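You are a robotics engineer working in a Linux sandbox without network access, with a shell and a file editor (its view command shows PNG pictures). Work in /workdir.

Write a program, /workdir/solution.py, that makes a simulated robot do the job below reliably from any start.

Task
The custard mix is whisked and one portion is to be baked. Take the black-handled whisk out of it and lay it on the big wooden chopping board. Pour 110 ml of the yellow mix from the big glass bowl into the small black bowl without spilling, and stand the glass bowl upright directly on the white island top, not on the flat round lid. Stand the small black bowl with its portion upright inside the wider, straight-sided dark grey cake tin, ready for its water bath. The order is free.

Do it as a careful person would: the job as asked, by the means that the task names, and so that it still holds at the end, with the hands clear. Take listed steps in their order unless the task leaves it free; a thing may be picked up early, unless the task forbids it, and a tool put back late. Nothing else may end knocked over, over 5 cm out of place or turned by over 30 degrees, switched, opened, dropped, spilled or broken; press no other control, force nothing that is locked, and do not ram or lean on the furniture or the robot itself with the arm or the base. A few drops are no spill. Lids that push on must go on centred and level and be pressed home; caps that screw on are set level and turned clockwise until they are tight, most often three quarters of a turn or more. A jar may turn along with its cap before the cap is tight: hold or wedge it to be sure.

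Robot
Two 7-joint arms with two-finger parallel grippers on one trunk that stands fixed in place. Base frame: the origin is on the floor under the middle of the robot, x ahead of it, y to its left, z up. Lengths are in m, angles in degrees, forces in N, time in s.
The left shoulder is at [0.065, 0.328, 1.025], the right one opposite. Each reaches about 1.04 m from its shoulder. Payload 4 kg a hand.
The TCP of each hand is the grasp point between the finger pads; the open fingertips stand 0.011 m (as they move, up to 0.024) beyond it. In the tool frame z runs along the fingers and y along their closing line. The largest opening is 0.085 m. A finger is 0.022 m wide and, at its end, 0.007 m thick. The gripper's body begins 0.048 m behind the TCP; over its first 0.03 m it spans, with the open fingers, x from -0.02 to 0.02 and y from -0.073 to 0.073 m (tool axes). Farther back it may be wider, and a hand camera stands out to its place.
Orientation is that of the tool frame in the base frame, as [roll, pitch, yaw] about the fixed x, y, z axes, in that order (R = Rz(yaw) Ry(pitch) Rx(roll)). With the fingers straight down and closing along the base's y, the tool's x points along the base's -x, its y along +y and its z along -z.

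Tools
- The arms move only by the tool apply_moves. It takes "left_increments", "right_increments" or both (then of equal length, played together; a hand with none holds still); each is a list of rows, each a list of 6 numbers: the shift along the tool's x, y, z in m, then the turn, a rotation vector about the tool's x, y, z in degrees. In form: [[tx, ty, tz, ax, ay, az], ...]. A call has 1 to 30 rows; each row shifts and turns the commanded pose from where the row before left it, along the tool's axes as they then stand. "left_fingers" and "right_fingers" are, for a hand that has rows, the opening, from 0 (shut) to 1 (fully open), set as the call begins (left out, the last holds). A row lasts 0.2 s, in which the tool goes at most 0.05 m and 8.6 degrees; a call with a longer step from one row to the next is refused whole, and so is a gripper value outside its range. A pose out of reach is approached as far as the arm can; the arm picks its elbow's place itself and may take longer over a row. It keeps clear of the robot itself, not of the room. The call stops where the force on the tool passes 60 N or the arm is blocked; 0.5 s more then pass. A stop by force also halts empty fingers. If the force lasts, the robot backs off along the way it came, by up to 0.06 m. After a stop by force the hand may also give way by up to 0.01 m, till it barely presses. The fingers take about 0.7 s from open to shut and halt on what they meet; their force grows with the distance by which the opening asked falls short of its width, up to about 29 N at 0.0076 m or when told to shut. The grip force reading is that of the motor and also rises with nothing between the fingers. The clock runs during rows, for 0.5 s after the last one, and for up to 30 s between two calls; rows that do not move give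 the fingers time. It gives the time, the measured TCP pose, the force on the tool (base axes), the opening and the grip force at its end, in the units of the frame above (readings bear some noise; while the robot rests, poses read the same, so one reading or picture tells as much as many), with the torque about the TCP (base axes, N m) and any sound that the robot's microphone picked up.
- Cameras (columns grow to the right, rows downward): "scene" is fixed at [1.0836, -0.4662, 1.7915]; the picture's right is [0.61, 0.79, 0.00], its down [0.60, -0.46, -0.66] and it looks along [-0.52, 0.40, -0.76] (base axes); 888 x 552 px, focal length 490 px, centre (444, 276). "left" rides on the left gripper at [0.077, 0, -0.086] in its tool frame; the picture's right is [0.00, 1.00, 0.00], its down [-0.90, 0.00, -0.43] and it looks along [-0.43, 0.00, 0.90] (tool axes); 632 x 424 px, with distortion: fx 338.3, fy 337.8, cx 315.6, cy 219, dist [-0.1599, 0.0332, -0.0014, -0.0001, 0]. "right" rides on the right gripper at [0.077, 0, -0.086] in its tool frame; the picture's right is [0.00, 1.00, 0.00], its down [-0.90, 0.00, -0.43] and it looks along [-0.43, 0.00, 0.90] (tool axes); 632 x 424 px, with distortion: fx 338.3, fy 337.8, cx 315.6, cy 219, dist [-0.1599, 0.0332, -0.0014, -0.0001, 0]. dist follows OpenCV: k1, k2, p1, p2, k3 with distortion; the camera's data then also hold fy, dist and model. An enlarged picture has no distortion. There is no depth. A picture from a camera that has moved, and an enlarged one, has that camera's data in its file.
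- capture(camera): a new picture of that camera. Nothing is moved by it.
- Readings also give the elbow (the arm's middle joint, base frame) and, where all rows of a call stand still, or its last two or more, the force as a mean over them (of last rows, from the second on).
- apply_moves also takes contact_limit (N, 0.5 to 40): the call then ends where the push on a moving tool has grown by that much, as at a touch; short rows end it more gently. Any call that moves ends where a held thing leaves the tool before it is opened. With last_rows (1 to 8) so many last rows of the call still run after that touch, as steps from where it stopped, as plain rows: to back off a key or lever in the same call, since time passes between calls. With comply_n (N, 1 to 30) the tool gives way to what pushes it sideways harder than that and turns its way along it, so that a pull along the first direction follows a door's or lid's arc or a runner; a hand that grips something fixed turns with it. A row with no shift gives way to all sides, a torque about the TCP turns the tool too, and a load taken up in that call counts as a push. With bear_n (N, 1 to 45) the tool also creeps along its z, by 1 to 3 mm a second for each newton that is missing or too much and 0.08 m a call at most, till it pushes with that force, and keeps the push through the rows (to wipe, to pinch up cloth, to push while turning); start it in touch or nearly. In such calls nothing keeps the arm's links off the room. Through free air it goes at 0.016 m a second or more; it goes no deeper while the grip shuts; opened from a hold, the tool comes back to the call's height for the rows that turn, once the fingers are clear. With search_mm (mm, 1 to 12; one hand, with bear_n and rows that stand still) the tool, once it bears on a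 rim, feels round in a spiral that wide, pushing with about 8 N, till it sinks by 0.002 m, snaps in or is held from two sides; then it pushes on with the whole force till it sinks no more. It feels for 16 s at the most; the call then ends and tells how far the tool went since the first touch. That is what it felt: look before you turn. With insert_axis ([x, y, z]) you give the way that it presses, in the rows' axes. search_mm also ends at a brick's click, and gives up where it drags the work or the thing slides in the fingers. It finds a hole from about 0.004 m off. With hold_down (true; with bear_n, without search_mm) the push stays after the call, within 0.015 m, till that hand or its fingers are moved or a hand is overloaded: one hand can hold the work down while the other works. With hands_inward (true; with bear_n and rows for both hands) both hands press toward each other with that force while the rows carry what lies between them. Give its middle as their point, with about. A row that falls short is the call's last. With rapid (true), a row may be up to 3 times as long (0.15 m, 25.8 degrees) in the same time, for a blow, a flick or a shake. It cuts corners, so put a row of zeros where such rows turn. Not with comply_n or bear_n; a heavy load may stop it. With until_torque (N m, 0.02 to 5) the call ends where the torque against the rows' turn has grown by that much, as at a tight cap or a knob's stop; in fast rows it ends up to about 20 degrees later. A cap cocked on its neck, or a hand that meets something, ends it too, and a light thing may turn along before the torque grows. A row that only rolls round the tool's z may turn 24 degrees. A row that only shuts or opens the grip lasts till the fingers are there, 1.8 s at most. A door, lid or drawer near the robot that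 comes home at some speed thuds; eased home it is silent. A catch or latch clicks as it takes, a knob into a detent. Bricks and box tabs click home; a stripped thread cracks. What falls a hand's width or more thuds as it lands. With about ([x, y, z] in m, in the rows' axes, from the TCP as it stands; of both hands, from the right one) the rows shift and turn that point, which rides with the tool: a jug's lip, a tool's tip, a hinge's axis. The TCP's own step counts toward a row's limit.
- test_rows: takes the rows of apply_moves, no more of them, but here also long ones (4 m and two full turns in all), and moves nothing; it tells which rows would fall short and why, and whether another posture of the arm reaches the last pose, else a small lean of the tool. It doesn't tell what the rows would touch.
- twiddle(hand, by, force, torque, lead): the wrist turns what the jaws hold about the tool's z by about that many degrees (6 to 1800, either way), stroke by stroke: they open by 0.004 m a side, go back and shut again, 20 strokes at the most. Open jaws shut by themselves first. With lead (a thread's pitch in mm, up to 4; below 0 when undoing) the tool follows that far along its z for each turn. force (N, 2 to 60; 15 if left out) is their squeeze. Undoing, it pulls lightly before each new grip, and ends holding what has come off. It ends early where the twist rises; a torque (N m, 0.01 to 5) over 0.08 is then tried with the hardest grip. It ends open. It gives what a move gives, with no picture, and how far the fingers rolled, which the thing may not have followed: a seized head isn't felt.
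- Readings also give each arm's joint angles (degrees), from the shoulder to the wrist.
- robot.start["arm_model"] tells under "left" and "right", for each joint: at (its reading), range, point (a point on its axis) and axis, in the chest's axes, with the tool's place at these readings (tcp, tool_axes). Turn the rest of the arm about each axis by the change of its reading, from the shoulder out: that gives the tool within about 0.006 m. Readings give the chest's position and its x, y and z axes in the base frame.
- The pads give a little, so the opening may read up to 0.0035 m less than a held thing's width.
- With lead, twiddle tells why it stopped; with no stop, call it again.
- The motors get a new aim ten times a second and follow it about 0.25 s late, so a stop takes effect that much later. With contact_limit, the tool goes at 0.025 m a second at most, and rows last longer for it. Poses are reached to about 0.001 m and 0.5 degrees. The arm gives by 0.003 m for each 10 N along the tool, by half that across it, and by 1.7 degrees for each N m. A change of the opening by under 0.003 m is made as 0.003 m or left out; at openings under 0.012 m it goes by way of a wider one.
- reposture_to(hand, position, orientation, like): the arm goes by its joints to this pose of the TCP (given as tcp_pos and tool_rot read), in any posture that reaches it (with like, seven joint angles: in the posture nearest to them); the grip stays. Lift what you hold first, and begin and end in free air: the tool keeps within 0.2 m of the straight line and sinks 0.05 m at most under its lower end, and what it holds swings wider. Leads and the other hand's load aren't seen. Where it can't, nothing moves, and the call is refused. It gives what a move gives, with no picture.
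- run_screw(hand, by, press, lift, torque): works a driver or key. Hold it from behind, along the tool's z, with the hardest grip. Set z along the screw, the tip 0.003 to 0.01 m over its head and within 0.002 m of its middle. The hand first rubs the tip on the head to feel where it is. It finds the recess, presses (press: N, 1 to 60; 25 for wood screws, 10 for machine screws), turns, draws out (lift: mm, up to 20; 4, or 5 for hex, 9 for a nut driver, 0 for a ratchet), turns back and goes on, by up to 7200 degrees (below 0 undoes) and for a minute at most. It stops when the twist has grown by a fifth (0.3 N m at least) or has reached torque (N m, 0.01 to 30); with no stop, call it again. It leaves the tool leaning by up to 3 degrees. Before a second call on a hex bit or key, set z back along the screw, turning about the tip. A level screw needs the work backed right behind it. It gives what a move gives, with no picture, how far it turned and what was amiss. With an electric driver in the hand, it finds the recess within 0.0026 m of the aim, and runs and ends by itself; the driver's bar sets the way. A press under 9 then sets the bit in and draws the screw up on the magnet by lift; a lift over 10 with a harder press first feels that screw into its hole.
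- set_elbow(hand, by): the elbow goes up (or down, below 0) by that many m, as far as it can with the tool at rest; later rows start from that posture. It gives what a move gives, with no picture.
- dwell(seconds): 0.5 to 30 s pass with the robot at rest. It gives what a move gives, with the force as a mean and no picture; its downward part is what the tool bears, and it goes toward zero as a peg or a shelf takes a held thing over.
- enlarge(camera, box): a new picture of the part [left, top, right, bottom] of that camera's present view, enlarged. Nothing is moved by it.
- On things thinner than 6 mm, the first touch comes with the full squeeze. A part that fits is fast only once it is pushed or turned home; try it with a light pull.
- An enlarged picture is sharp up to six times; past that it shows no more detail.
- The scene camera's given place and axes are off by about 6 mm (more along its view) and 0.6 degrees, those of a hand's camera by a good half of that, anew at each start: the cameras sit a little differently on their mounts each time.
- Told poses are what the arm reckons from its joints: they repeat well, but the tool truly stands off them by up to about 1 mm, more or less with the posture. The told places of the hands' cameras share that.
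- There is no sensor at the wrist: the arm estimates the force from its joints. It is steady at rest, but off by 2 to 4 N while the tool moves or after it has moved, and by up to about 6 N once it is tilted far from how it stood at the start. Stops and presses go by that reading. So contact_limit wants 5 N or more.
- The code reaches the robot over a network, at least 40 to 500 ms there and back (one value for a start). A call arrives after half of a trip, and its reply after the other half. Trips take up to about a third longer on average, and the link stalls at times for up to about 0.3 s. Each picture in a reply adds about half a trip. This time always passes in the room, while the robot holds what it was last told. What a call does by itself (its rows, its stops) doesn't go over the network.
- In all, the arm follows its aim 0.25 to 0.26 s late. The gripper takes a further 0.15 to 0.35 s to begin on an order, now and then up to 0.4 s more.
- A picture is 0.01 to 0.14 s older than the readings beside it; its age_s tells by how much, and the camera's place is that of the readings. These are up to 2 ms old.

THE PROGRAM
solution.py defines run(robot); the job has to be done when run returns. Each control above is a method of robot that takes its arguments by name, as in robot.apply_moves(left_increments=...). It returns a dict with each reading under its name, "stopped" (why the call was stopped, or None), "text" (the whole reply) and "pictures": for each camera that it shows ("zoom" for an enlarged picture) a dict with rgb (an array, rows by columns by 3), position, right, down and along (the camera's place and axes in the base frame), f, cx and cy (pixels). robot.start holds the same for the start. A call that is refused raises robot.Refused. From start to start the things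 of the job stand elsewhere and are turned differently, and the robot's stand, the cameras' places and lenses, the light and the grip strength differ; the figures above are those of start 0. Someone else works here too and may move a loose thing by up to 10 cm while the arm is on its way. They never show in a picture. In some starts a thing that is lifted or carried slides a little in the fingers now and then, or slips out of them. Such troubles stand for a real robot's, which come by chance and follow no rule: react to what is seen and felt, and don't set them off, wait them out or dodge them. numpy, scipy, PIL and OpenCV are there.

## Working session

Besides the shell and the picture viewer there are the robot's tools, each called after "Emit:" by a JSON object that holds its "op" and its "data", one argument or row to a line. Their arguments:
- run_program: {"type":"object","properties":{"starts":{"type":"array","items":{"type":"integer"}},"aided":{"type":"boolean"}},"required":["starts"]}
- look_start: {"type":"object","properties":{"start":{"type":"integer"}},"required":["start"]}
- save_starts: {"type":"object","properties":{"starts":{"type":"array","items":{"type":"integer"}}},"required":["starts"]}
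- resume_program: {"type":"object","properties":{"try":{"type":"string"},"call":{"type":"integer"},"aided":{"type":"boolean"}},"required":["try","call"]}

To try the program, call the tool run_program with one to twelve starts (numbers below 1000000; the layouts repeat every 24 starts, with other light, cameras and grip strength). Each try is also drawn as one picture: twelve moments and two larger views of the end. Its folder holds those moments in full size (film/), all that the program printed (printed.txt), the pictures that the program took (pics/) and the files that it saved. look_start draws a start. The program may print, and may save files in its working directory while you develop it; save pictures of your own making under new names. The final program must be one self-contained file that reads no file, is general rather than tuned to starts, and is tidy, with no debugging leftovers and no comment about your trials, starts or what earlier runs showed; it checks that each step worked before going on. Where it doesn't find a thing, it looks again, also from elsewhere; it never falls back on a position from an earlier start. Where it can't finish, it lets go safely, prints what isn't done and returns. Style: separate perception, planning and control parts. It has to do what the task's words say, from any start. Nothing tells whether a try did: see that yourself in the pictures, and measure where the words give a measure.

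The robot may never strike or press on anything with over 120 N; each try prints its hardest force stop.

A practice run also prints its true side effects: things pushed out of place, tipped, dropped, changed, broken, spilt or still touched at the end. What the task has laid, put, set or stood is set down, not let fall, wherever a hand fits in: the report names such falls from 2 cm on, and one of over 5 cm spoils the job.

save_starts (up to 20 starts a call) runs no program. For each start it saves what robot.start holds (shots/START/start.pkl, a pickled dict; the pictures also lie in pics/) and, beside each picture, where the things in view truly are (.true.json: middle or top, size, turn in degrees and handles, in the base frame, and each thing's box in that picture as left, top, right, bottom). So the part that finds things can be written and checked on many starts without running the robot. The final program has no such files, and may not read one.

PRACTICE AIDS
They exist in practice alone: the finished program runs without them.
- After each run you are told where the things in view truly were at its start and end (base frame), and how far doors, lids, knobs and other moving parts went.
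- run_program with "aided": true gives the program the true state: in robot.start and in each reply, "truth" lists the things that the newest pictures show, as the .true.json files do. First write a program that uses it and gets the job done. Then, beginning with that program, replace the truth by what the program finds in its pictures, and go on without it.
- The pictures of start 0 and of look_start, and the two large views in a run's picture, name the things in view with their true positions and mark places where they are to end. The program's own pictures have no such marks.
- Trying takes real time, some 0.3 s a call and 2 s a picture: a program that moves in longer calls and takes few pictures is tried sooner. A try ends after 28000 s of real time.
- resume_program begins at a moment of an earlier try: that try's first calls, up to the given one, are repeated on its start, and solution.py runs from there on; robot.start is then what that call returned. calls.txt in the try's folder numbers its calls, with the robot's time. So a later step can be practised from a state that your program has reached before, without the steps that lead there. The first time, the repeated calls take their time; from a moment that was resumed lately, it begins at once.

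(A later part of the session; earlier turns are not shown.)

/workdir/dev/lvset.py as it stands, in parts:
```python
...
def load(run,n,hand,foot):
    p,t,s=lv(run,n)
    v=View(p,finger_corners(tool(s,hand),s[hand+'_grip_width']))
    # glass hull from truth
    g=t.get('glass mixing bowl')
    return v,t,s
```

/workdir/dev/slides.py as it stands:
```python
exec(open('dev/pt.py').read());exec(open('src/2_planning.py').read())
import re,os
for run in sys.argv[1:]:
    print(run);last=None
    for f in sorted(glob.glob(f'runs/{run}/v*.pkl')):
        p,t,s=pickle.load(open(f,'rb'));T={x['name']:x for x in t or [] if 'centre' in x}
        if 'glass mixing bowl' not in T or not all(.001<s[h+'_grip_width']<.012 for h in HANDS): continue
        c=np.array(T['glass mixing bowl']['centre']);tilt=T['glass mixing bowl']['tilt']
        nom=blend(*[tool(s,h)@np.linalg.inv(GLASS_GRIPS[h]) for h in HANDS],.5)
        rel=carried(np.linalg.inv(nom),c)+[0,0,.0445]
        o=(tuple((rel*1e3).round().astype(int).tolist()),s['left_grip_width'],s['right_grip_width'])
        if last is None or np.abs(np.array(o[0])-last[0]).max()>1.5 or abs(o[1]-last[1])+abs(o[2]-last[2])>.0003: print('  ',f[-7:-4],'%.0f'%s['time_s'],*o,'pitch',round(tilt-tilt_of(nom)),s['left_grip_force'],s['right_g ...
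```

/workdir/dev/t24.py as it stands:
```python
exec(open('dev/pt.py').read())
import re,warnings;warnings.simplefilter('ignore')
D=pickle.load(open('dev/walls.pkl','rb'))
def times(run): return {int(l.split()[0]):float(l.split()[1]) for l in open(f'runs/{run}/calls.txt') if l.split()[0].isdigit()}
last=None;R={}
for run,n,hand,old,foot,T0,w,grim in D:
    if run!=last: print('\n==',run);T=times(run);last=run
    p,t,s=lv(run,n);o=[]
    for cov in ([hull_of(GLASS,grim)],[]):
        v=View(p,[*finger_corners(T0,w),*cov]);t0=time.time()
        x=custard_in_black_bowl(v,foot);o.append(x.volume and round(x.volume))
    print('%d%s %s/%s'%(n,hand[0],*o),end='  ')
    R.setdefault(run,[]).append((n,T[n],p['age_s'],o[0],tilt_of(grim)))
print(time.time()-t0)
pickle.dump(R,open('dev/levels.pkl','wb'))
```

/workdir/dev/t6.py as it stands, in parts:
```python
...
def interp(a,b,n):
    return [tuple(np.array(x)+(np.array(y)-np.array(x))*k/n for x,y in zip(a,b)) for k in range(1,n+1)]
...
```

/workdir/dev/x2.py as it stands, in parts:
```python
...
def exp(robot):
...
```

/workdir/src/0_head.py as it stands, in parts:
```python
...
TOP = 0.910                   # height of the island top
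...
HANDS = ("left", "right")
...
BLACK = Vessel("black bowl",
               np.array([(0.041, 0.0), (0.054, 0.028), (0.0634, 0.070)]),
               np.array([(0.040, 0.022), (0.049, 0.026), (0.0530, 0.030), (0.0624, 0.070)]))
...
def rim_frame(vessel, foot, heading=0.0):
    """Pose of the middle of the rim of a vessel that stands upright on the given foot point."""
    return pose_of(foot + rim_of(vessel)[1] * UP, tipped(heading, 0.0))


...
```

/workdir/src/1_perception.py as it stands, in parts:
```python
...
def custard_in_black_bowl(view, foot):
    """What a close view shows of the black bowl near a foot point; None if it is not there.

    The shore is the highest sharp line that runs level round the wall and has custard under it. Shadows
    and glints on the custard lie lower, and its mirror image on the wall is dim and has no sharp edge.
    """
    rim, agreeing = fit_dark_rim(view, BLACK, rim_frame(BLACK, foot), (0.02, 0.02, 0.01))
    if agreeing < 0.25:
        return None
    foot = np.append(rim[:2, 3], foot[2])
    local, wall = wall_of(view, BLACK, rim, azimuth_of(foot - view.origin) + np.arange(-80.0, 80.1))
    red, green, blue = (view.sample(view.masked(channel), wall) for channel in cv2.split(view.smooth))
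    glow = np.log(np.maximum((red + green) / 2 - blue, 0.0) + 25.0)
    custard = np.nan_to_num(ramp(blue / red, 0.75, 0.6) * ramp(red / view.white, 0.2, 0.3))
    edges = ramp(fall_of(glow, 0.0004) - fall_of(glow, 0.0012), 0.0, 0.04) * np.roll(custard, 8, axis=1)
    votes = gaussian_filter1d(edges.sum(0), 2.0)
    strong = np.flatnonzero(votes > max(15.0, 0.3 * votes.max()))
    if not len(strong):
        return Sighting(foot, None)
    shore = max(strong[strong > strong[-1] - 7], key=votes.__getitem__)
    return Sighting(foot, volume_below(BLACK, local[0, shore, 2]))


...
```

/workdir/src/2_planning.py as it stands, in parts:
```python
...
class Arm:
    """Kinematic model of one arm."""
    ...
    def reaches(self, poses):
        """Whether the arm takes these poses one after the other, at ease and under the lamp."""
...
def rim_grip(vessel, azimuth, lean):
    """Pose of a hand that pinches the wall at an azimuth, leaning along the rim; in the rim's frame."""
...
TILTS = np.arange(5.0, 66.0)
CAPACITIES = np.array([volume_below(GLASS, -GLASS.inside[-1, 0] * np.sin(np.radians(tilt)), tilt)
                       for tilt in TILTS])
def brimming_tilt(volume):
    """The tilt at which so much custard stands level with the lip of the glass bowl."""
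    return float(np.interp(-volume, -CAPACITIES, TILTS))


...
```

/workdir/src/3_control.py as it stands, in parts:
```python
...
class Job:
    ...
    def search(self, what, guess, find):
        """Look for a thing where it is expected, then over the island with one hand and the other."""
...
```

```bash
cd /workdir; sed -i 's/strong\[-1\] - 7\]/strong[-1] - 11]/' src/1_perception.py; python3 dev/t24.py | sed 's/[0-9]*[lr] None\/[A-Za-z0-9]*  //g'; cat > dev/t27.py <<'EOF'
exec(open('dev/pt.py').read());exec(open('src/2_planning.py').read())
import re
R=pickle.load(open('dev/levels.pkl','rb'));D=pickle.load(open('dev/walls.pkl','rb'))
runs=[]
for run,rows in R.items():
    L=open(f'runs/{run}/log.txt').read().split('\n')
    n0,n1=rows[0][0],rows[-1][0]
    tl={n:t for n,_,_,_,t in rows}
    # commanded tilts from log
    tilt=None;moves=[];want=None
    for l in L:
        m=re.search(r'custard_in_glass -> ([\d.]+)',l)
        if m and not moves: fill=float(m[1]);fills=(fills[-1:] if 'fills' in dir() else [])+[fill]
        m=re.search(r'wanted_tilt -> ([\d.]+)',l)
        if m: want=float(m[1])
        m=re.match(r'\s*(\d+)\s+([\d.]+) apply_ l n(\d+)',l)
        if m and n0-1<=int(m[1])<=n1:
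            n,t,k=int(m[1]),float(m[2]),int(m[3])
            if not moves:
                f=float(re.search(r'RESULT poured \S+ fill ([\d.]+)',' '.join(L))[1]) if run[-1]!='7' else fill
                tilt=brimming_tilt(f)-2;moves=[(t-.25-.2*k,tilt-3),(t-.25,tilt)]
            else:
                new=tilt-5 if k==3 else min(want,tilt+2)
                moves+=[(t-.25-.2*k,tilt),(t-.25,new)];tilt=new
    obs=[(t-age,v) for n,t,age,v,_ in rows]
    runs.append((run,f,np.array(moves),obs))
pickle.dump(runs,open('dev/flows.pkl','wb'))
for run,f,moves,obs in runs:
    print(run,round(f),'onset',round(brimming_tilt(f),1));print('  ',' '.join('%.1f:%.1f'%(t-moves[1,0],a) for t,a in moves[1::2]));print('  ',' '.join('%.1f:%s'%(t-moves[1,0],v and round(v)) for t,v in obs))
EOF
python3 dev/t27.py
```

```text
== 010_start0
57l 18/19  59r 51/53  61l 78/79  62r 90/88  63l 92/92  64r 98/96  67l 116/116  68r 110/112  
== 010_start1
62r 36/36  64l 56/58  66r 94/94  67l 96/98  70r 116/116  71l 112/112  72r 116/116  74l 122/118  76r 116/118  78l 124/124  81r 137/137  82l 133/133  
== 010_start2
62r 14/14  64l 35/36  66r 62/62  68l 85/85  69r 98/96  72l 114/114  73r 118/118  
== 010_start3
62r 21/21  64l 51/51  66r 60/60  68l 79/79  69r 81/81  70l 83/83  71r 90/92  72l 92/94  73r 94/94  74l 96/96  75r 94/96  76l 98/98  77r 98/98  78l 96/96  80r 103/103  83l 116/116  84r 116/116  
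== 010_start4
64l 21/21  66r 44/44  68l 56/56  70r 74/74  71l 81/81  72r 90/90  73l 92/92  74r 98/98  75l 94/99  78r 110/110  79l 105/110  
== 010_start5
60l 12/12  62r 35/35  64l 60/60  66r 79/79  67l 94/99  68r 96/96  71l 114/112  72r 112/114  
== 010_start6
60l 31/33  62r 53/53  64l 87/87  67r 116/118  68l 116/116  69r 112/120  71l 116/118  73r 114/116  75l 122/122  78r 137/137  79l 137/137  
== 010_start7
97l 22/21  99r 51/51  101l 70/70  102r 78/79  103l 81/81  104r 88/88  105l 92/92  106r 96/96  107l 94/96  108r 105/105  111l 110/110  112r 116/118  0.07627725601196289
010_start0 534 onset 28.3
   0.0:26.3 2.0:28.3 4.1:29.8 5.7:30.4 7.2:30.9 8.9:31.4 12.2:26.4
   0.4:None 2.5:None 4.5:None 6.1:18 7.7:51 9.4:78 9.8:90 10.3:92 10.7:98 14.4:116 14.9:110
010_start1 519 onset 28.8
   0.0:26.8 2.4:28.8 4.7:30.2 6.5:31.0 8.5:31.6 10.4:32.4 12.4:33.1 14.3:33.9 16.3:34.6 19.2:29.6 24.6:31.6 26.9:33.6 29.1:35.3 31.3:30.3
   0.5:None 2.9:None 5.2:None 7.0:None 9.1:None 11.0:None 13.0:36 14.8:56 16.8:94 17.6:96 21.6:116 22.3:112 22.9:116 25.2:122 27.5:116 29.7:124 33.6:137 34.2:133
010_start2 455 onset 30.5
   0.0:28.5 2.0:30.5 3.9:32.2 5.5:32.9 7.0:33.5 8.5:34.2 10.1:34.9 11.7:35.8 13.2:36.5 14.8:37.2 17.1:32.2
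   0.4:None 2.4:None 4.4:None 5.9:None 7.4:None 9.0:None 10.6:14 12.1:35 13.7:62 15.2:85 15.7:98 19.3:114 19.7:118
010_start3 680 onset 24.8
   0.0:22.8 1.8:24.8 3.6:26.0 4.9:26.5 6.3:26.9 7.7:27.3 9.0:28.0 10.4:28.4 11.8:28.7 13.2:29.0 17.7:29.3 19.3:24.3
   0.4:None 2.1:None 3.9:None 5.3:None 6.7:None 8.0:None 9.4:21 10.8:51 12.2:60 13.5:79 13.8:81 14.1:83 14.5:90 14.8:92 15.1:94 15.4:96 15.8:94 16.1:98 16.4:98 16.7:96 18.1:103 21.3:116 21.6:116
010_start4 714 onset 24.0
   0.0:22.0 1.8:24.0 3.7:25.2 5.3:25.8 6.7:26.2 8.2:26.7 9.7:27.2 11.9:27.7 13.3:28.3 14.8:28.7 16.2:29.1 19.8:24.1
   0.4:None 2.2:None 4.1:None 5.7:None 7.2:None 8.6:None 10.1:None 12.3:21 13.7:44 15.2:56 16.7:74 17.1:81 17.4:90 17.8:92 18.1:98 18.5:94 21.9:110 22.2:105
010_start5 604 onset 26.6
   0.0:24.6 2.0:26.6 4.1:27.9 5.7:28.5 7.4:29.0 9.0:29.6 10.6:30.3 12.3:30.8 13.9:31.3 16.8:26.3
   0.5:None 2.5:None 4.5:None 6.2:None 7.8:None 9.5:12 11.1:35 12.7:60 14.4:79 14.9:94 15.4:96 19.0:114 19.5:112
010_start6 604 onset 26.6
   0.0:24.6 2.1:26.6 4.2:27.9 6.0:28.6 7.7:29.2 9.5:29.8 11.2:30.5 13.0:31.1 14.9:26.1 20.0:28.1 22.1:30.1 23.9:30.7 25.9:25.7
   0.4:None 2.6:None 4.7:None 6.5:None 8.2:None 10.0:31 11.7:53 13.5:87 17.3:116 17.8:116 18.3:112 20.5:116 22.7:114 24.4:122 28.3:137 28.8:137
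010_start7 616 onset 26.3
   0.0:24.3 1.9:26.3 3.8:27.6 5.3:28.2 6.9:28.7 8.5:29.2 10.0:29.8 11.6:30.4 13.2:31.0 14.7:31.5 19.5:26.5
   0.4:None 2.3:None 4.2:None 5.7:None 7.3:None 8.9:None 10.5:None 12.0:22 13.6:51 15.1:70 15.6:78 16.0:81 16.4:88 16.9:92 17.3:96 17.7:94 18.1:105 21.6:110 22.0:116
```

```bash
cd /workdir; cat > dev/t28.py <<'EOF'
exec(open('dev/pt.py').read());exec(open('src/2_planning.py').read())
runs=pickle.load(open('dev/flows.pkl','rb'))
def sim(moves,fill,rate,p,tau,hold,T,delay):
    ts=np.arange(moves[0,0],T,.05);room=np.interp(np.interp(ts,*moves.T),TILTS,CAPACITIES);g=0;s=0;G=[];S=[];qs=0
    for r in room:
        q=rate*(max(fill-g-r,0)/50)**p;g+=.05*q;s+=(g-s)*.05/tau;qs+=(q-qs)*.05/tau;G.append(g);S.append(s-hold*np.tanh(qs/1.5))
    return ts+delay,np.array(G),np.array(S)
def res(x,mode,show=False):
    rate,p,tau,hold,delay=x[:5];out=[]
    if 'p' not in mode: p=1.5
    if 'h' not in mode: hold=0
    if 'd' not in mode: delay=0.1
    for k,(run,f,moves,obs) in enumerate(runs):
        rr=rate*np.exp(x[13+k]) if 'r' in mode else rate
        ts,G,S=sim(moves,f+x[5+k],rr,p,max(tau,.06),hold,obs[-1][0]+1,delay)
        e=[(v-np.interp(t,ts,S),v) for t,v in obs if v]
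        out+=[a/(2.5+.25*max(0,55-v)) for a,v in e]+[x[13+k]/.3]
        if show: print(run[-1],'dfill %.0f rate %.1f'%(x[5+k],rr),' '.join('%d:%+d'%(v,round(a)) for a,v in e),'| peak %.0f'%(np.diff(G).max()/.05))
    return np.array(out)
for mode in ('','p','ph','phd','phr'):
    x0=np.array([12,1.5,.6,3,.1]+[0,-60,-60,-20,-50,-20,0,-40]+[0]*8,float)
    r=least_squares(res,x0,args=(mode,),loss='soft_l1',x_scale=[2,.2,.2,2,.2]+[10]*8+[.1]*8)
    print(mode,'rate %.1f p %.2f tau %.2f hold %.1f delay %.2f'%tuple(r.x[:5]),'cost %.1f'%r.cost)
    if mode in('','ph','phr'): res(r.x,mode,True)
EOF
python3 dev/t28.py
```

```text
 rate 71.9 p 0.98 tau 2.15 hold 5.4 delay 1.58 cost 59.6
0 dfill 12 rate 71.9 18:-16 51:-8 78:-3 90:+4 92:+0 98:+2 116:+3 110:-4 | peak 48
1 dfill -64 rate 71.9 36:-6 56:-8 94:+8 96:+2 116:+0 112:-5 116:-1 122:+3 116:-3 124:+2 137:+2 133:-3 | peak 26
2 dfill -64 rate 71.9 14:-17 35:-13 62:-5 85:-1 98:+6 114:+0 118:+3 | peak 26
3 dfill -58 rate 71.9 21:-7 51:+6 60:-2 79:+2 81:+1 83:+0 90:+3 92:+2 94:+2 96:+2 94:-3 98:-1 98:-2 96:-6 103:-4 116:+0 116:+0 | peak 30
4 dfill -93 rate 71.9 21:-6 44:+3 56:-3 74:-3 81:-1 90:+5 92:+3 98:+6 94:-1 110:+1 105:-5 | peak 27
5 dfill -54 rate 71.9 12:-13 35:-7 60:-2 79:-3 94:+6 96:+3 114:+1 112:-2 | peak 28
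6 dfill -40 rate 71.9 31:-11 53:-10 87:+2 116:+1 116:+0 112:-5 116:-3 114:-6 122:+1 137:+16 137:+16 | peak 28
7 dfill -79 rate 71.9 22:-13 51:-2 70:-2 78:+0 81:-2 88:+1 92:+0 96:+1 94:-4 105:+5 110:+0 116:+5 | peak 25
p rate 23.3 p 0.32 tau 2.32 hold 1.5 delay 0.34 cost 56.1
ph rate 24.6 p 0.35 tau 2.12 hold 4.6 delay 0.10 cost 55.0
0 dfill 13 rate 24.6 18:-11 51:-3 78:-2 90:+5 92:+0 98:+2 116:+2 110:-5 | peak 23
1 dfill -67 rate 24.6 36:-5 56:-7 94:+8 96:+2 116:+1 112:-4 116:-1 122:+2 116:-5 124:+5 137:+2 133:-4 | peak 18
2 dfill -66 rate 24.6 14:-16 35:-12 62:-5 85:-1 98:+6 114:+0 118:+3 | peak 17
3 dfill -61 rate 24.6 21:-6 51:+7 60:-2 79:+2 81:+0 83:-1 90:+2 92:+2 94:+1 96:+2 94:-2 98:+0 98:-1 96:-4 103:-1 116:+1 116:+0 | peak 18
4 dfill -95 rate 24.6 21:-5 44:+3 56:-3 74:-3 81:-1 90:+4 92:+2 98:+6 94:-1 110:+2 105:-4 | peak 18
5 dfill -56 rate 24.6 12:-12 35:-7 60:-2 79:-3 94:+5 96:+2 114:+2 112:-1 | peak 18
6 dfill -44 rate 24.6 31:-8 53:-7 87:+5 116:+3 116:+1 112:-4 116:-5 114:-9 122:-1 137:+13 137:+13 | peak 18
7 dfill -81 rate 24.6 22:-12 51:-2 70:-2 78:-1 81:-2 88:+0 92:+0 96:+1 94:-3 105:+6 110:+1 116:+7 | peak 17
phd rate 51.5 p 11.14 tau 1.86 hold 2.8 delay 0.58 cost 57.5
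phr rate 18.6 p 0.26 tau 1.83 hold 2.9 delay 0.10 cost 42.8
0 dfill 9 rate 21.2 18:-10 51:-2 78:-2 90:+5 92:+0 98:+1 116:+2 110:-4 | peak 20
1 dfill -69 rate 19.7 36:-7 56:-9 94:+7 96:+0 116:+1 112:-4 116:-1 122:+4 116:-3 124:+5 137:+2 133:-3 | peak 15
2 dfill -69 rate 18.3 14:-16 35:-12 62:-4 85:+0 98:+7 114:-1 118:+2 | peak 15
3 dfill -64 rate 19.8 21:-7 51:+7 60:-2 79:+1 81:+0 83:-2 90:+2 92:+1 94:+1 96:+1 94:-3 98:+0 98:-1 96:-4 103:-1 116:+2 116:+1 | peak 16
4 dfill -98 rate 19.4 21:-6 44:+3 56:-3 74:-3 81:-1 90:+4 92:+2 98:+5 94:-2 110:+3 105:-3 | peak 15
5 dfill -58 rate 18.6 12:-13 35:-7 60:-2 79:-3 94:+5 96:+2 114:+2 112:-1 | peak 15
6 dfill -8 rate 11.4 31:-15 53:-11 87:+3 116:+4 116:+3 112:-2 116:-1 114:-2 122:+0 137:+1 137:+0 | peak 12
7 dfill -79 rate 16.0 22:-13 51:-2 70:-1 78:+1 81:-1 88:+2 92:+0 96:+0 94:-5 105:+3 110:-2 116:+3 | peak 13
```

```bash
cd /workdir; cat > dev/t28.py <<'EOF'
exec(open('dev/pt.py').read());exec(open('src/2_planning.py').read())
runs=pickle.load(open('dev/flows.pkl','rb'))
runs=[(r,f,m,[o for o in obs if r[-1]!='6' or o[0]<m[1,0]+23]) for r,f,m,obs in runs]
def sim(moves,fill,rate,p,tau,hold,T,delay):
    ts=np.arange(moves[0,0],T,.05);room=np.interp(np.interp(ts,*moves.T),TILTS,CAPACITIES);g=0;s=0;G=[];S=[];qs=0
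    for r in room:
        q=rate*(max(fill-g-r,0)/50)**p;g+=.05*q;s+=(g-s)*.05/tau;qs+=(q-qs)*.05/1.;G.append(g);S.append(s-hold*np.tanh(qs/1.5))
    return ts+delay,np.array(G),np.array(S)
def res(x,rate,p,usehold,show=False):
    tau,hold,delay=x[:3];out=[]
    for k,(run,f,moves,obs) in enumerate(runs):
        ts,G,S=sim(moves,f+x[3+k],rate,p,tau,hold*usehold,obs[-1][0]+1,delay)
        e=[(v-np.interp(t,ts,S),v) for t,v in obs if v]
        out+=[a/(2.5+.3*max(0,60-v)) for a,v in e]
        if show: print(run[-1],'dfill %.0f'%(x[3+k]),' '.join('%d:%+d'%(v,round(a)) for a,v in e),'| peak %.0f final %.0f'%(np.diff(G).max()/.05,G[-1]))
    return np.array(out)
for p,rate,uh in [(p,r,uh) for p in (1.,1.5) for r in (15,25,40,80) for uh in (0,1)]:
    x0=np.array([.6,3,.3]+[0,-60,-60,-20,-50,-20,0,-40],float)
    r=least_squares(res,x0,args=(rate,p,uh),loss='soft_l1',x_scale=[.2,2,.2]+[10]*8,bounds=([.06,0,0]+[-300]*8,[4,20,2]+[300]*8),diff_step=1e-3)
    print(p,rate,uh,'tau %.2f hold %.1f delay %.2f'%tuple(r.x[:3]),'cost %.1f'%r.cost,r.x[3:].round())
    if (p,rate)==(1,25): res(r.x,rate,p,uh,True)
EOF
python3 dev/t28.py
```

```text
1.0 15 0 tau 0.65 hold 2.2 delay 0.52 cost 47.7 [ 26. -51. -50. -50. -82. -41. -22. -69.]
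1.0 15 1 tau 0.48 hold 2.1 delay 0.55 cost 47.6 [ 26. -50. -49. -49. -81. -40. -22. -68.]
1.0 25 0 tau 1.02 hold 1.1 delay 0.47 cost 40.1 [ 13. -62. -63. -59. -93. -53. -37. -79.]
0 dfill 13 18:-12 51:-6 78:-3 90:+4 92:+0 98:+1 116:+3 110:-4 | peak 24 final 114
1 dfill -62 36:-8 56:-9 94:+6 96:+0 116:-1 112:-5 116:-1 122:+5 116:-1 124:+5 137:+2 133:-2 | peak 17 final 135
2 dfill -63 14:-17 35:-13 62:-6 85:-1 98:+5 114:+0 118:+4 | peak 17 final 115
3 dfill -59 21:-5 51:+8 60:-1 79:+3 81:+2 83:+0 90:+3 92:+2 94:+1 96:+1 94:-4 98:-2 98:-3 96:-7 103:-5 116:+1 116:+0 | peak 18 final 116
4 dfill -93 21:-6 44:+4 56:-2 74:-3 81:+0 90:+5 92:+3 98:+5 94:-3 110:+1 105:-5 | peak 17 final 110
5 dfill -53 12:-12 35:-7 60:-2 79:-3 94:+5 96:+2 114:+1 112:-1 | peak 18 final 113
6 dfill -37 31:-13 53:-12 87:+0 116:+2 116:+2 112:-3 116:+1 114:-1 | peak 17 final 115
7 dfill -79 22:-11 51:-1 70:-1 78:+1 81:-1 88:+1 92:+0 96:+0 94:-5 105:+3 110:-1 116:+5 | peak 17 final 111
1.0 25 1 tau 0.90 hold 1.9 delay 0.46 cost 40.0 [ 13. -62. -62. -59. -92. -53. -37. -79.]
0 dfill 13 18:-13 51:-6 78:-3 90:+4 92:+0 98:+1 116:+3 110:-4 | peak 24 final 114
1 dfill -62 36:-7 56:-9 94:+6 96:+0 116:-1 112:-5 116:-1 122:+4 116:-2 124:+7 137:+3 133:-2 | peak 17 final 135
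2 dfill -62 14:-17 35:-13 62:-6 85:-2 98:+5 114:+0 118:+4 | peak 17 final 115
3 dfill -59 21:-4 51:+8 60:-1 79:+3 81:+2 83:+0 90:+3 92:+2 94:+1 96:+1 94:-4 98:-1 98:-3 96:-6 103:-4 116:+0 116:+0 | peak 18 final 116
4 dfill -92 21:-5 44:+4 56:-2 74:-3 81:-1 90:+5 92:+2 98:+5 94:-2 110:+1 105:-5 | peak 17 final 110
5 dfill -53 12:-12 35:-7 60:-2 79:-3 94:+5 96:+2 114:+1 112:-1 | peak 18 final 114
6 dfill -37 31:-12 53:-11 87:+0 116:+2 116:+2 112:-2 116:+1 114:-1 | peak 17 final 115
7 dfill -79 22:-11 51:-1 70:-1 78:+0 81:-2 88:+1 92:+0 96:+0 94:-5 105:+4 110:-1 116:+5 | peak 17 final 111
1.0 40 0 tau 1.38 hold 3.0 delay 0.47 cost 38.9 [  7. -67. -68. -63. -97. -58. -44. -84.]
1.0 40 1 tau 1.32 hold 1.0 delay 0.46 cost 38.9 [  7. -67. -68. -63. -97. -58. -44. -84.]
1.0 80 0 tau 1.76 hold 2.3 delay 0.57 cost 40.1 [  6. -70. -70. -65. -98. -60. -50. -85.]
1.0 80 1 tau 1.76 hold 0.0 delay 0.57 cost 40.1 [  6. -70. -70. -65. -98. -60. -50. -85.]
1.5 15 0 tau 0.76 hold 1.1 delay 0.52 cost 43.7 [ 29. -45. -46. -44. -77. -36. -19. -64.]
1.5 15 1 tau 0.70 hold 1.0 delay 0.52 cost 43.7 [ 29. -45. -45. -44. -76. -36. -18. -63.]
1.5 25 0 tau 1.00 hold 3.2 delay 0.51 cost 39.9 [ 19. -55. -56. -53. -86. -46. -30. -73.]
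1.5 25 1 tau 0.96 hold 0.7 delay 0.51 cost 39.9 [ 19. -55. -56. -52. -86. -46. -30. -73.]
1.5 40 0 tau 1.23 hold 1.5 delay 0.51 cost 39.0 [ 13. -61. -62. -58. -91. -52. -38. -78.]
1.5 40 1 tau 1.22 hold 0.1 delay 0.51 cost 39.0 [ 13. -61. -62. -58. -91. -52. -38. -78.]
1.5 80 0 tau 1.53 hold 10.0 delay 0.55 cost 39.5 [  9. -66. -67. -62. -95. -56. -45. -82.]
1.5 80 1 tau 1.53 hold 0.0 delay 0.55 cost 39.5 [  9. -66. -67. -62. -95. -56. -45. -82.]
```

```bash
cd /workdir; for s in 0 1 2 3 4 5 6 7; do echo "== $s"; awk '/RESULT poured/{p=1} p' runs/010_start$s/log.txt | awk '/spot_dark_vessel black/{q=1} q' | grep -E "apply_|sink|TRUTH black bowl " | sed 's/J\[[^]]*\]//g' | grep -B3 -A14 -m1 "w0.00[2-9]" | tail -16 | cut -c1-110; done | head -150; python3 dev/slides.py 010_start{0,1,2,3,4,5,6,7} 2>&1 | tail -50
```

```text
== 0
 96  176.0 apply_ l n6 [0.4686, 0.3261, 0.976] F[-1, 0, 2] w0.0319   
 97  178.4 apply_ l n5 [0.4685, 0.3255, 0.9766] F[-2, -1, 2] w0.0077   
      TRUTH black bowl [0.468, 0.266, 0.945] 0
 98  181.3 apply_ l n11 [0.4693, 0.3262, 1.0769] F[0, 0, -4] w0.0077   
      TRUTH black bowl [0.469, 0.268, 1.044] 1
 99  187.5 apply_ l n27 [0.7408, 0.3708, 1.0733] F[0, 0, -4] w0.0067   
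      TRUTH black bowl [0.747, 0.312, 1.04] 3
101  189.4 apply_ l n3 [0.7404, 0.3719, 1.0576] F[0, 0, -3] w0.0067   
      TRUTH black bowl [0.747, 0.313, 1.024] 3
102  194.2 apply_ l n30 [0.7403, 0.3713, 0.9838] F[1, 2, -1] w0.0072  ["stopped in row 21 (left hand): the for
      TRUTH black bowl [0.747, 0.312, 0.951] 2
      sink -> 0.002 [0.02s]
103  196.4 apply_ l n5 [0.7402, 0.3712, 0.9839] F[0, 1, 0] w0.0324   
      TRUTH black bowl [0.747, 0.312, 0.949] 0
104  198.2 apply_ l n5 [0.7405, 0.3823, 1.0325] F[0, 1, 1] w0.0324   
105  200.8 apply_ l n8 [0.5616, 0.3126, 1.1501] F[-2, 1, 1] w0.0000   
== 1
110  206.1 apply_ l n6 [0.4124, 0.3144, 0.9776] F[0, 0, 1] w0.0319   
111  208.7 apply_ l n5 [0.4123, 0.314, 0.9781] F[-2, -2, 1] w0.0028   
      TRUTH black bowl [0.411, 0.255, 0.945] 0
112  211.9 apply_ l n11 [0.4128, 0.3141, 1.0781] F[0, 0, -6] w0.0028   
      TRUTH black bowl [0.412, 0.256, 1.044] 2
113  218.4 apply_ l n27 [0.6868, 0.3721, 1.0761] F[-1, -1, -4] w0.0028   
      TRUTH black bowl [0.692, 0.313, 1.042] 2
115  220.7 apply_ l n3 [0.6869, 0.3723, 1.0602] F[0, -1, -2] w0.0028   
      TRUTH black bowl [0.692, 0.313, 1.026] 2
116  226.1 apply_ l n30 [0.6858, 0.372, 0.9823] F[-1, 1, 0] w0.0028  ["stopped in row 23 (left hand): the forc
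      TRUTH black bowl [0.691, 0.312, 0.949] 0
      sink -> 0.001 [0.02s]
117  228.4 apply_ l n5 [0.6863, 0.372, 0.9824] F[-1, -1, 0] w0.0319   
      TRUTH black bowl [0.691, 0.313, 0.949] 0
118  231.2 apply_ l n6 [0.686, 0.3825, 1.0301] F[-1, -2, 0] w0.0319   
119  233.5 apply_ l n7 [0.5744, 0.3135, 1.1505] F[-1, 0, 1] w0.0000   
== 2
102  184.3 apply_ l n6 [0.4492, 0.381, 0.9775] F[1, 0, 0] w0.0320   
103  186.7 apply_ l n5 [0.449, 0.3802, 0.9779] F[1, -3, 0] w0.0079   
      TRUTH black bowl [0.451, 0.322, 0.946] 0
104  190.5 apply_ l n11 [0.4489, 0.3808, 1.0779] F[2, -4, -6] w0.0076   
      TRUTH black bowl [0.451, 0.323, 1.044] 1
105  196.1 apply_ l n24 [0.6928, 0.4187, 1.0761] F[0, -3, -7] w0.0076   
      TRUTH black bowl [0.698, 0.362, 1.042] 1
107  197.9 apply_ l n3 [0.6932, 0.4186, 1.0605] F[0, -2, -7] w0.0076   
      TRUTH black bowl [0.698, 0.362, 1.026] 1
108  203.0 apply_ l n30 [0.6926, 0.4189, 0.9828] F[1, -2, -4] w0.0076  ["stopped in row 22 (left hand): the fo
      TRUTH black bowl [0.698, 0.362, 0.95] 1
      sink -> 0.001 [0.02s]
109  205.3 apply_ l n5 [0.6927, 0.4185, 0.9829] F[1, -2, -2] w0.0324   
      TRUTH black bowl [0.698, 0.361, 0.949] 0
110  207.1 apply_ l n5 [0.6925, 0.4301, 1.032] F[-1, -6, -3] w0.0324   
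111  210.0 apply_ l n7 [0.5842, 0.3564, 1.1495] F[1, -2, -2] w0.0000   
== 3
113  175.8 apply_ l n6 [0.384, 0.2644, 0.9777] F[0, -1, 1] w0.0320   
114  177.9 apply_ l n5 [0.3839, 0.2644, 0.9779] F[0, 0, 2] w0.0076   
      TRUTH black bowl [0.377, 0.206, 0.945] 0
115  180.8 apply_ l n11 [0.383, 0.2648, 1.078] F[0, 0, -3] w0.0076   
      TRUTH black bowl [0.377, 0.207, 1.044] 2
116  186.8 apply_ l n27 [0.6452, 0.3206, 1.0779] F[0, -1, -3] w0.0076   
      TRUTH black bowl [0.646, 0.262, 1.044] 1
118  188.4 apply_ l n3 [0.6453, 0.3205, 1.0621] F[0, 0, -2] w0.0076   
      TRUTH black bowl [0.646, 0.262, 1.028] 1
119  193.9 apply_ l n30 [0.6456, 0.3214, 0.982] F[1, 0, 1] w0.0076  ["stopped in row 24 (left hand): the force
      TRUTH black bowl [0.647, 0.262, 0.949] 0
      sink -> 0.001 [0.02s]
120  196.2 apply_ l n5 [0.6449, 0.3204, 0.9823] F[0, 0, 2] w0.0320   
121  197.8 apply_ l n5 [0.6451, 0.332, 1.0312] F[-1, -1, 1] w0.0320   
122  199.9 apply_ l n7 [0.5305, 0.2648, 1.1504] F[0, -1, 0] w0.0000   
124  201.9 apply_ l n5 [0.3801, 0.3801, 1.1906] F[0, 0, 2] w0.0000   
== 4
107  177.8 apply_ l n6 [0.4734, 0.3126, 0.9775] F[2, -1, 2] w0.0319   
108  179.9 apply_ l n5 [0.4735, 0.3123, 0.978] F[3, -3, 3] w0.0068   
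      TRUTH black bowl [0.472, 0.253, 0.945] 0
109  183.6 apply_ l n11 [0.4733, 0.3116, 1.0775] F[0, -1, -4] w0.0065   
      TRUTH black bowl [0.471, 0.253, 1.043] 1
110  189.7 apply_ l n27 [0.7397, 0.3739, 1.0762] F[1, 0, -4] w0.0065   
      TRUTH black bowl [0.742, 0.315, 1.042] 1
112  191.7 apply_ l n3 [0.7403, 0.3737, 1.0602] F[1, -2, -4] w0.0065   
      TRUTH black bowl [0.743, 0.315, 1.026] 1
113  196.8 apply_ l n30 [0.7395, 0.3744, 0.9828] F[2, 0, -2] w0.0065  ["stopped in row 22 (left hand): the for
      TRUTH black bowl [0.742, 0.315, 0.95] 1
      sink -> 0.001 [0.03s]
114  199.1 apply_ l n5 [0.7395, 0.3742, 0.9829] F[1, -1, 0] w0.0319   
      TRUTH black bowl [0.742, 0.316, 0.949] 0
115  200.8 apply_ l n5 [0.7394, 0.3851, 1.0314] F[2, -1, -1] w0.0319   
116  204.0 apply_ l n8 [0.5625, 0.3147, 1.1498] F[2, -2, -1] w0.0000   
== 5
101  185.8 apply_ l n6 [0.4071, 0.2574, 0.9775] F[-1, 0, -2] w0.0319   
102  188.2 apply_ l n5 [0.407, 0.2574, 0.9773] F[-1, 0, 0] w0.0040   
      TRUTH black bowl [0.402, 0.199, 0.946] 0
103  191.1 apply_ l n11 [0.4073, 0.258, 1.0774] F[-1, -1, -5] w0.0040   
      TRUTH black bowl [0.402, 0.2, 1.044] 2
104  197.7 apply_ l n29 [0.6945, 0.3178, 1.0777] F[-1, 0, -6] w0.0040   
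      TRUTH black bowl [0.697, 0.26, 1.045] 1
106  199.5 apply_ l n3 [0.6954, 0.3183, 1.0608] F[0, -1, -5] w0.0040   
      TRUTH black bowl [0.697, 0.26, 1.028] 1
107  205.0 apply_ l n30 [0.6946, 0.3182, 0.9812] F[0, 0, -4] w0.0040  ["stopped in row 23 (left hand): the for
      TRUTH black bowl [0.697, 0.26, 0.949] 0
      sink -> -0.000 [0.02s]
108  207.4 apply_ l n5 [0.6947, 0.3181, 0.9814] F[0, -1, -2] w0.0319   
109  209.5 apply_ l n6 [0.6953, 0.3294, 1.0298] F[0, -2, -3] w0.0319   
110  212.2 apply_ l n8 [0.5794, 0.2641, 1.1499] F[0, 0, -2] w0.0000   
112  214.9 apply_ l n7 [0.3793, 0.3805, 1.1902] F[0, 1, -2] w0.0000   
== 6
109  205.8 apply_ l n6 [0.358, 0.31, 0.9775] F[0, -1, -2] w0.0320   
110  208.2 apply_ l n5 [0.3579, 0.31, 0.9786] F[0, 1, 0] w0.0028   
      TRUTH black bowl [0.355, 0.252, 0.945] 0
111  210.9 apply_ l n11 [0.3578, 0.311, 1.0773] F[1, -1, -3] w0.0000  ['stopped in row 11 (left hand): the hel
      TRUTH black bowl [0.364, 0.326, 0.945] 0
112  213.3 apply_ l n5 [0.3579, 0.3109, 1.0777] F[0, -1, -3] w0.0320   
113  215.3 apply_ l n6 [0.359, 0.322, 1.1261] F[2, -2, -4] w0.0320   
114  217.3 apply_ l n5 [0.2392, 0.2665, 1.1498] F[0, -2, -2] w0.0000   
116  221.1 apply_ l n9 [0.371, 0.2552, 1.0277] F[2, -1, 1] w0.0320   
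118  222.7 apply_ l n1 [0.3666, 0.2594, 1.027] F[1, -2, -1] w0.0320   
119  225.4 apply_ l n6 [0.3677, 0.2707, 0.9776] F[1, -1, 0] w0.0320   
120  227.9 apply_ l n5 [0.3666, 0.2709, 0.9789] F[1, -3, 1] w0.0080   
      TRUTH black bowl [0.371, 0.33, 0.946] 1
121  230.9 apply_ l n11 [0.367, 0.2712, 1.0777] F[0, -1, -4] w0.0076   
      TRUTH black bowl [0.373, 0.33, 1.042] 3
122  237.2 apply_ l n27 [0.6471, 0.2458, 1.078] F[1, -2, -4] w0.0076   
== 7
 71  144.8 apply_ l n6 [0.7877, 0.1465, 0.9914] F[-4, 0, 0] w0.0381  r n6 [0.7877, -0.0605, 0.9925] F[-1, -2, 
 72  147.2 apply_ l n5 [0.7874, 0.1478, 0.9915] F[-3, 3, -1] w0.0067  r n5 [0.7878, -0.0617, 0.9926] F[-2, -4,
 73  150.0 apply_ l n10 [0.7877, 0.1481, 1.0859] F[-4, 4, -10] w0.0067  r n10 [0.7878, -0.061, 1.0871] F[-2, -
 76  157.9 apply_ l n30 [0.2512, 0.4261, 1.0903] F[-4, 6, -9] w0.0064  r n30 [0.2521, 0.2151, 1.0918] F[0, -6,
 79  160.7 apply_ l n4 [0.2619, 0.4312, 1.0869] F[-3, 7, -9] w0.0064  r n4 [0.2617, 0.2202, 1.0862] F[1, -5, -
 82  163.3 apply_ l n3 [0.2621, 0.4316, 1.0897] F[-2, 6, -8] w0.0064  r n3 [0.2628, 0.2207, 1.0911] F[-2, -6, 
 84  165.2 apply_ l n4 [0.2639, 0.4314, 1.0912] F[-3, 7, -9] w0.0064  r n4 [0.265, 0.2203, 1.0921] F[-1, -5, -
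 86  167.1 apply_ l n4 [0.2648, 0.4315, 1.0917] F[-3, 5, -9] w0.0064  r n4 [0.266, 0.2207, 1.0923] F[0, -3, -8
 88  168.6 apply_ l n2 [0.2658, 0.4312, 1.0916] F[-2, 6, -9] w0.0064  r n2 [0.267, 0.2203, 1.0928] F[1, -4, -9
 90  170.2 apply_ l n2 [0.266, 0.4315, 1.0916] F[-3, 6, -9] w0.0064  r n2 [0.2671, 0.2205, 1.0931] F[1, -3, -8
 92  171.8 apply_ l n2 [0.2665, 0.4316, 1.0924] F[-2, 5, -9] w0.0064  r n2 [0.2676, 0.2206, 1.0931] F[2, -2, -
 94  173.3 apply_ l n2 [0.2676, 0.4315, 1.0925] F[-3, 6, -9] w0.0064  r n2 [0.2686, 0.2205, 1.0934] F[0, -2, -
 96  174.9 apply_ l n2 [0.268, 0.4319, 1.0934] F[-3, 8, -9] w0.0064  r n2 [0.2688, 0.2209, 1.0937] F[1, -5, -1
 98  176.5 apply_ l n2 [0.2685, 0.4317, 1.0936] F[-2, 6, -10] w0.0064  r n2 [0.2697, 0.2205, 1.094] F[-1, -4, 
100  178.0 apply_ l n2 [0.2691, 0.4316, 1.0938] F[-2, 6, -8] w0.0064  r n2 [0.27, 0.2207, 1.0942] F[1, -4, -6]
109  182.8 apply_ l n3 [0.2636, 0.4318, 1.0915] F[-3, 6, -8] w0.0064  r n3 [0.2643, 0.2208, 1.0923] F[0, -5, -
010_start0
   042 95 (0, -1, 0) 0.0077 0.0072 pitch 1 27.9 28.1
   045 104 (-2, 4, -10) 0.0065 0.006 pitch 4 28.3 28.5
   051 109 (-4, 4, -13) 0.0067 0.0053 pitch 6 28.9 28.0
   061 118 (-4, 4, -13) 0.0072 0.0053 pitch 7 28.7 28.1
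   067 123 (-4, 4, -13) 0.0067 0.0053 pitch 7 28.1 27.3
   071 132 (-6, 4, -15) 0.0067 0.0053 pitch 3 28.2 27.8
   078 142 (-5, 3, -16) 0.0072 0.0053 pitch -6 27.9 27.4
010_start1
   041 100 (-1, 2, -3) 0.0073 0.0073 pitch 2 27.9 27.6
010_start2
   041 94 (-7, 10, -14) 0.0065 0.0061 pitch 6 31.9 30.9
   076 136 (-7, 10, -14) 0.0065 0.0058 pitch -7 32.1 30.9
010_start3
   041 90 (-1, 1, 0) 0.0073 0.0073 pitch 2 22.2 21.2
   047 100 (-3, 0, -1) 0.0073 0.0073 pitch 2 22.4 21.8
010_start4
   041 91 (2, 0, -1) 0.0077 0.0071 pitch 1 37.4 37.9
   044 99 (0, 0, -2) 0.0077 0.0071 pitch 1 37.4 38.3
010_start5
   041 95 (-4, 0, -3) 0.0071 0.0065 pitch 3 34.7 35.1
   044 103 (-8, 1, -9) 0.0059 0.0059 pitch 7 35.2 35.0
   075 136 (-11, -1, -13) 0.0053 0.0059 pitch -2 34.1 35.5
010_start6
   041 98 (-5, 1, 0) 0.0071 0.0076 pitch 2 27.2 26.6
   044 106 (-8, -1, -5) 0.0064 0.0069 pitch 5 26.6 26.5
   075 136 (-8, -2, -7) 0.0064 0.0071 pitch 7 26.8 26.9
   082 149 (-8, -5, -13) 0.006 0.008 pitch -3 27.4 26.7
   089 159 (-9, -6, -14) 0.0055 0.008 pitch -9 27.2 26.8
010_start7
   041 90 (0, 0, -2) 0.0072 0.0072 pitch 2 25.6 26.3
   074 150 (1, 0, -3) 0.0067 0.0072 pitch 1 25.3 26.1
   077 158 (-2, -1, -6) 0.0064 0.0067 pitch 3 26.0 26.8
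   115 193 (-5, 0, -8) 0.0064 0.0064 pitch -1 26.2 26.4
```

```bash
cd /workdir; grep -E "apply_|grip|TRUTH black bowl |dwell" runs/011_start6/log.txt | sed 's/J\[[^]]*\]//g' | cut -c1-150 | tail -52
```

```text
      TRUTH black bowl [0.348, 0.252, 0.945] 0
  1  205.6 apply_ l n8 [0.3626, 0.3237, 1.0263] F[2, -1, -2] w0.0320   
  3  207.2 apply_ l n1 [0.3592, 0.3261, 1.0263] F[2, -1, -2] w0.0320   
  4  210.0 apply_ l n6 [0.3582, 0.3158, 0.9778] F[1, -2, -3] w0.0320   
  5  212.9 apply_ l n5 [0.358, 0.3153, 0.9782] F[-1, -2, -1] w0.0028   
      TRUTH black bowl [0.355, 0.257, 0.945] 0
  7  214.4 apply_ l n1 [0.3584, 0.3161, 0.9837] F[1, 0, -7] w0.0028   
      TRUTH black bowl [0.356, 0.258, 0.948] 2
      TRUTH black bowl [0.356, 0.259, 0.949] 2
      TRUTH black bowl [0.356, 0.258, 0.949] 2
   grip 23.2 [0.24, -0.11, -0.28]
 10  216.4 apply_ l n1 [0.3586, 0.3164, 0.9931] F[2, -2, -3] w0.0037   
      TRUTH black bowl [0.355, 0.258, 0.948] 4
      TRUTH black bowl [0.355, 0.257, 0.948] 3
      TRUTH black bowl [0.355, 0.257, 0.949] 3
   grip 10.3 [0.31, -0.08, -0.15]
 13  218.7 apply_ l n1 [0.3581, 0.3167, 1.0012] F[1, 0, -6] w0.0028   
      TRUTH black bowl [0.355, 0.258, 0.959] 2
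      TRUTH black bowl [0.355, 0.257, 0.958] 2
   grip 23.4 [0.16, -0.18, -0.18]
 16  221.3 apply_ l n1 [0.3586, 0.316, 1.0094] F[0, -2, -8] w0.0028   
      TRUTH black bowl [0.355, 0.257, 0.967] 2
   grip 23.5 [0.42, -0.37, -0.16]
 19  223.3 apply_ l n1 [0.3576, 0.3165, 1.0178] F[0, -2, -8] w0.0028   
      TRUTH black bowl [0.354, 0.257, 0.975] 2
   grip 23.6 [0.31, -0.37, -0.16]
 22  225.2 apply_ l n1 [0.3577, 0.3163, 1.0258] F[2, -1, -8] w0.0028   
      TRUTH black bowl [0.354, 0.257, 0.983] 2
   grip 23.8 [0.43, -0.08, -0.13]
 25  227.4 apply_ l n1 [0.358, 0.3159, 1.0341] F[2, -2, -3] w0.0000  ['stopped in row 1 (left hand): the held thing left the tool; the commanded pose 
      TRUTH black bowl [0.35, 0.292, 0.945] 0
   grip 22.8 [0.08, -0.06, 0.0]
 28  231.2 dwell  
```

```bash
cd /workdir; ls shots; cat > dev/t29.py <<'EOF'
exec(open('dev/pt.py').read());exec(open('src/2_planning.py').read())
st=pickle.load(open('shots/0/start.pkl','rb'));arms={h:Arm(st,h) for h in HANDS}
for k in range(12):
    t=json.load(open(glob.glob(f'shots/{k}/pics/*scene.true.json')[0])); t=t if isinstance(t,list) else t['things']
    print(k,{x['name']:x.get('centre') for x in t if x['name'] in('black bowl','cake tin') and 'centre' in x})
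H=np.arange(-15,76,15.)
for pos in [(.33,.2),(.35,.32),(.47,.27),(.53,.32),(.45,.42),(.64,.26),(.75,.26),(.7,.36),(.75,.36),(.83,.36),(.75,.45)]:
    o=str(pos)
    for hand,leans in(('left',(15,25,40)),('right',(25,35,45,55))):
        for lean in leans:
            g=rim_grip(BLACK,72*(1 if hand=='left' else -1),lean)
            o+='  %s%d:'%(hand[0],lean)+''.join('#' if arms[hand].reaches([rim_frame(BLACK,np.array([*pos,TOP+r]),h)@g for r in(.1,0)]) else '.' for h in H)
    print(o)
EOF
python3 dev/t29.py
```

```text
0
1
10
11
2
3
4
5
6
7
8
9
0 {'black bowl': [0.466, 0.264, 0.945]}
1 {'black bowl': [0.409, 0.253, 0.945], 'cake tin': [0.69, 0.31, 0.947]}
2 {'black bowl': [0.445, 0.319, 0.945]}
3 {'black bowl': [0.372, 0.205, 0.945], 'cake tin': [0.64, 0.26, 0.947]}
4 {'black bowl': [0.469, 0.247, 0.945], 'cake tin': [0.74, 0.31, 0.947]}
5 {'black bowl': [0.399, 0.203, 0.945]}
6 {'black bowl': [0.348, 0.252, 0.945], 'cake tin': [0.64, 0.31, 0.947]}
7 {'black bowl': [0.417, 0.322, 0.945]}
8 {'black bowl': [0.417, 0.262, 0.945], 'cake tin': [0.64, 0.31, 0.947]}
9 {'black bowl': [0.486, 0.27, 0.945]}
10 {'black bowl': [0.527, 0.268, 0.945]}
11 {'black bowl': [0.407, 0.255, 0.945], 'cake tin': [0.69, 0.31, 0.947]}
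(0.33, 0.2)  l15:#######  l25:##...##  l40:......#  r25:#######  r35:#######  r45:#######  r55:#######
(0.35, 0.32)  l15:#######  l25:###....  l40:##.....  r25:######.  r35:#######  r45:#######  r55:#######
(0.47, 0.27)  l15:#######  l25:#######  l40:###..##  r25:#####..  r35:######.  r45:#######  r55:#######
(0.53, 0.32)  l15:#######  l25:#######  l40:#######  r25:###....  r35:####...  r45:#####..  r55:######.
(0.45, 0.42)  l15:#######  l25:#######  l40:####...  r25:.......  r35:.###...  r45:#####..  r55:######.
(0.64, 0.26)  l15:#######  l25:#######  l40:#######  r25:.......  r35:###....  r45:####...  r55:#####..
(0.75, 0.26)  l15:..#####  l25:.######  l40:#######  r25:.......  r35:.......  r45:##.....  r55:####...
(0.7, 0.36)  l15:.######  l25:#######  l40:#######  r25:.......  r35:.......  r45:.......  r55:.##....
(0.75, 0.36)  l15:...####  l25:.######  l40:#######  r25:.......  r35:.......  r45:.......  r55:.......
(0.83, 0.36)  l15:.....##  l25:...####  l40:.######  r25:.......  r35:.......  r45:.......  r55:.......
(0.75, 0.45)  l15:...####  l25:..#####  l40:.######  r25:.......  r35:.......  r45:.......  r55:.......
```

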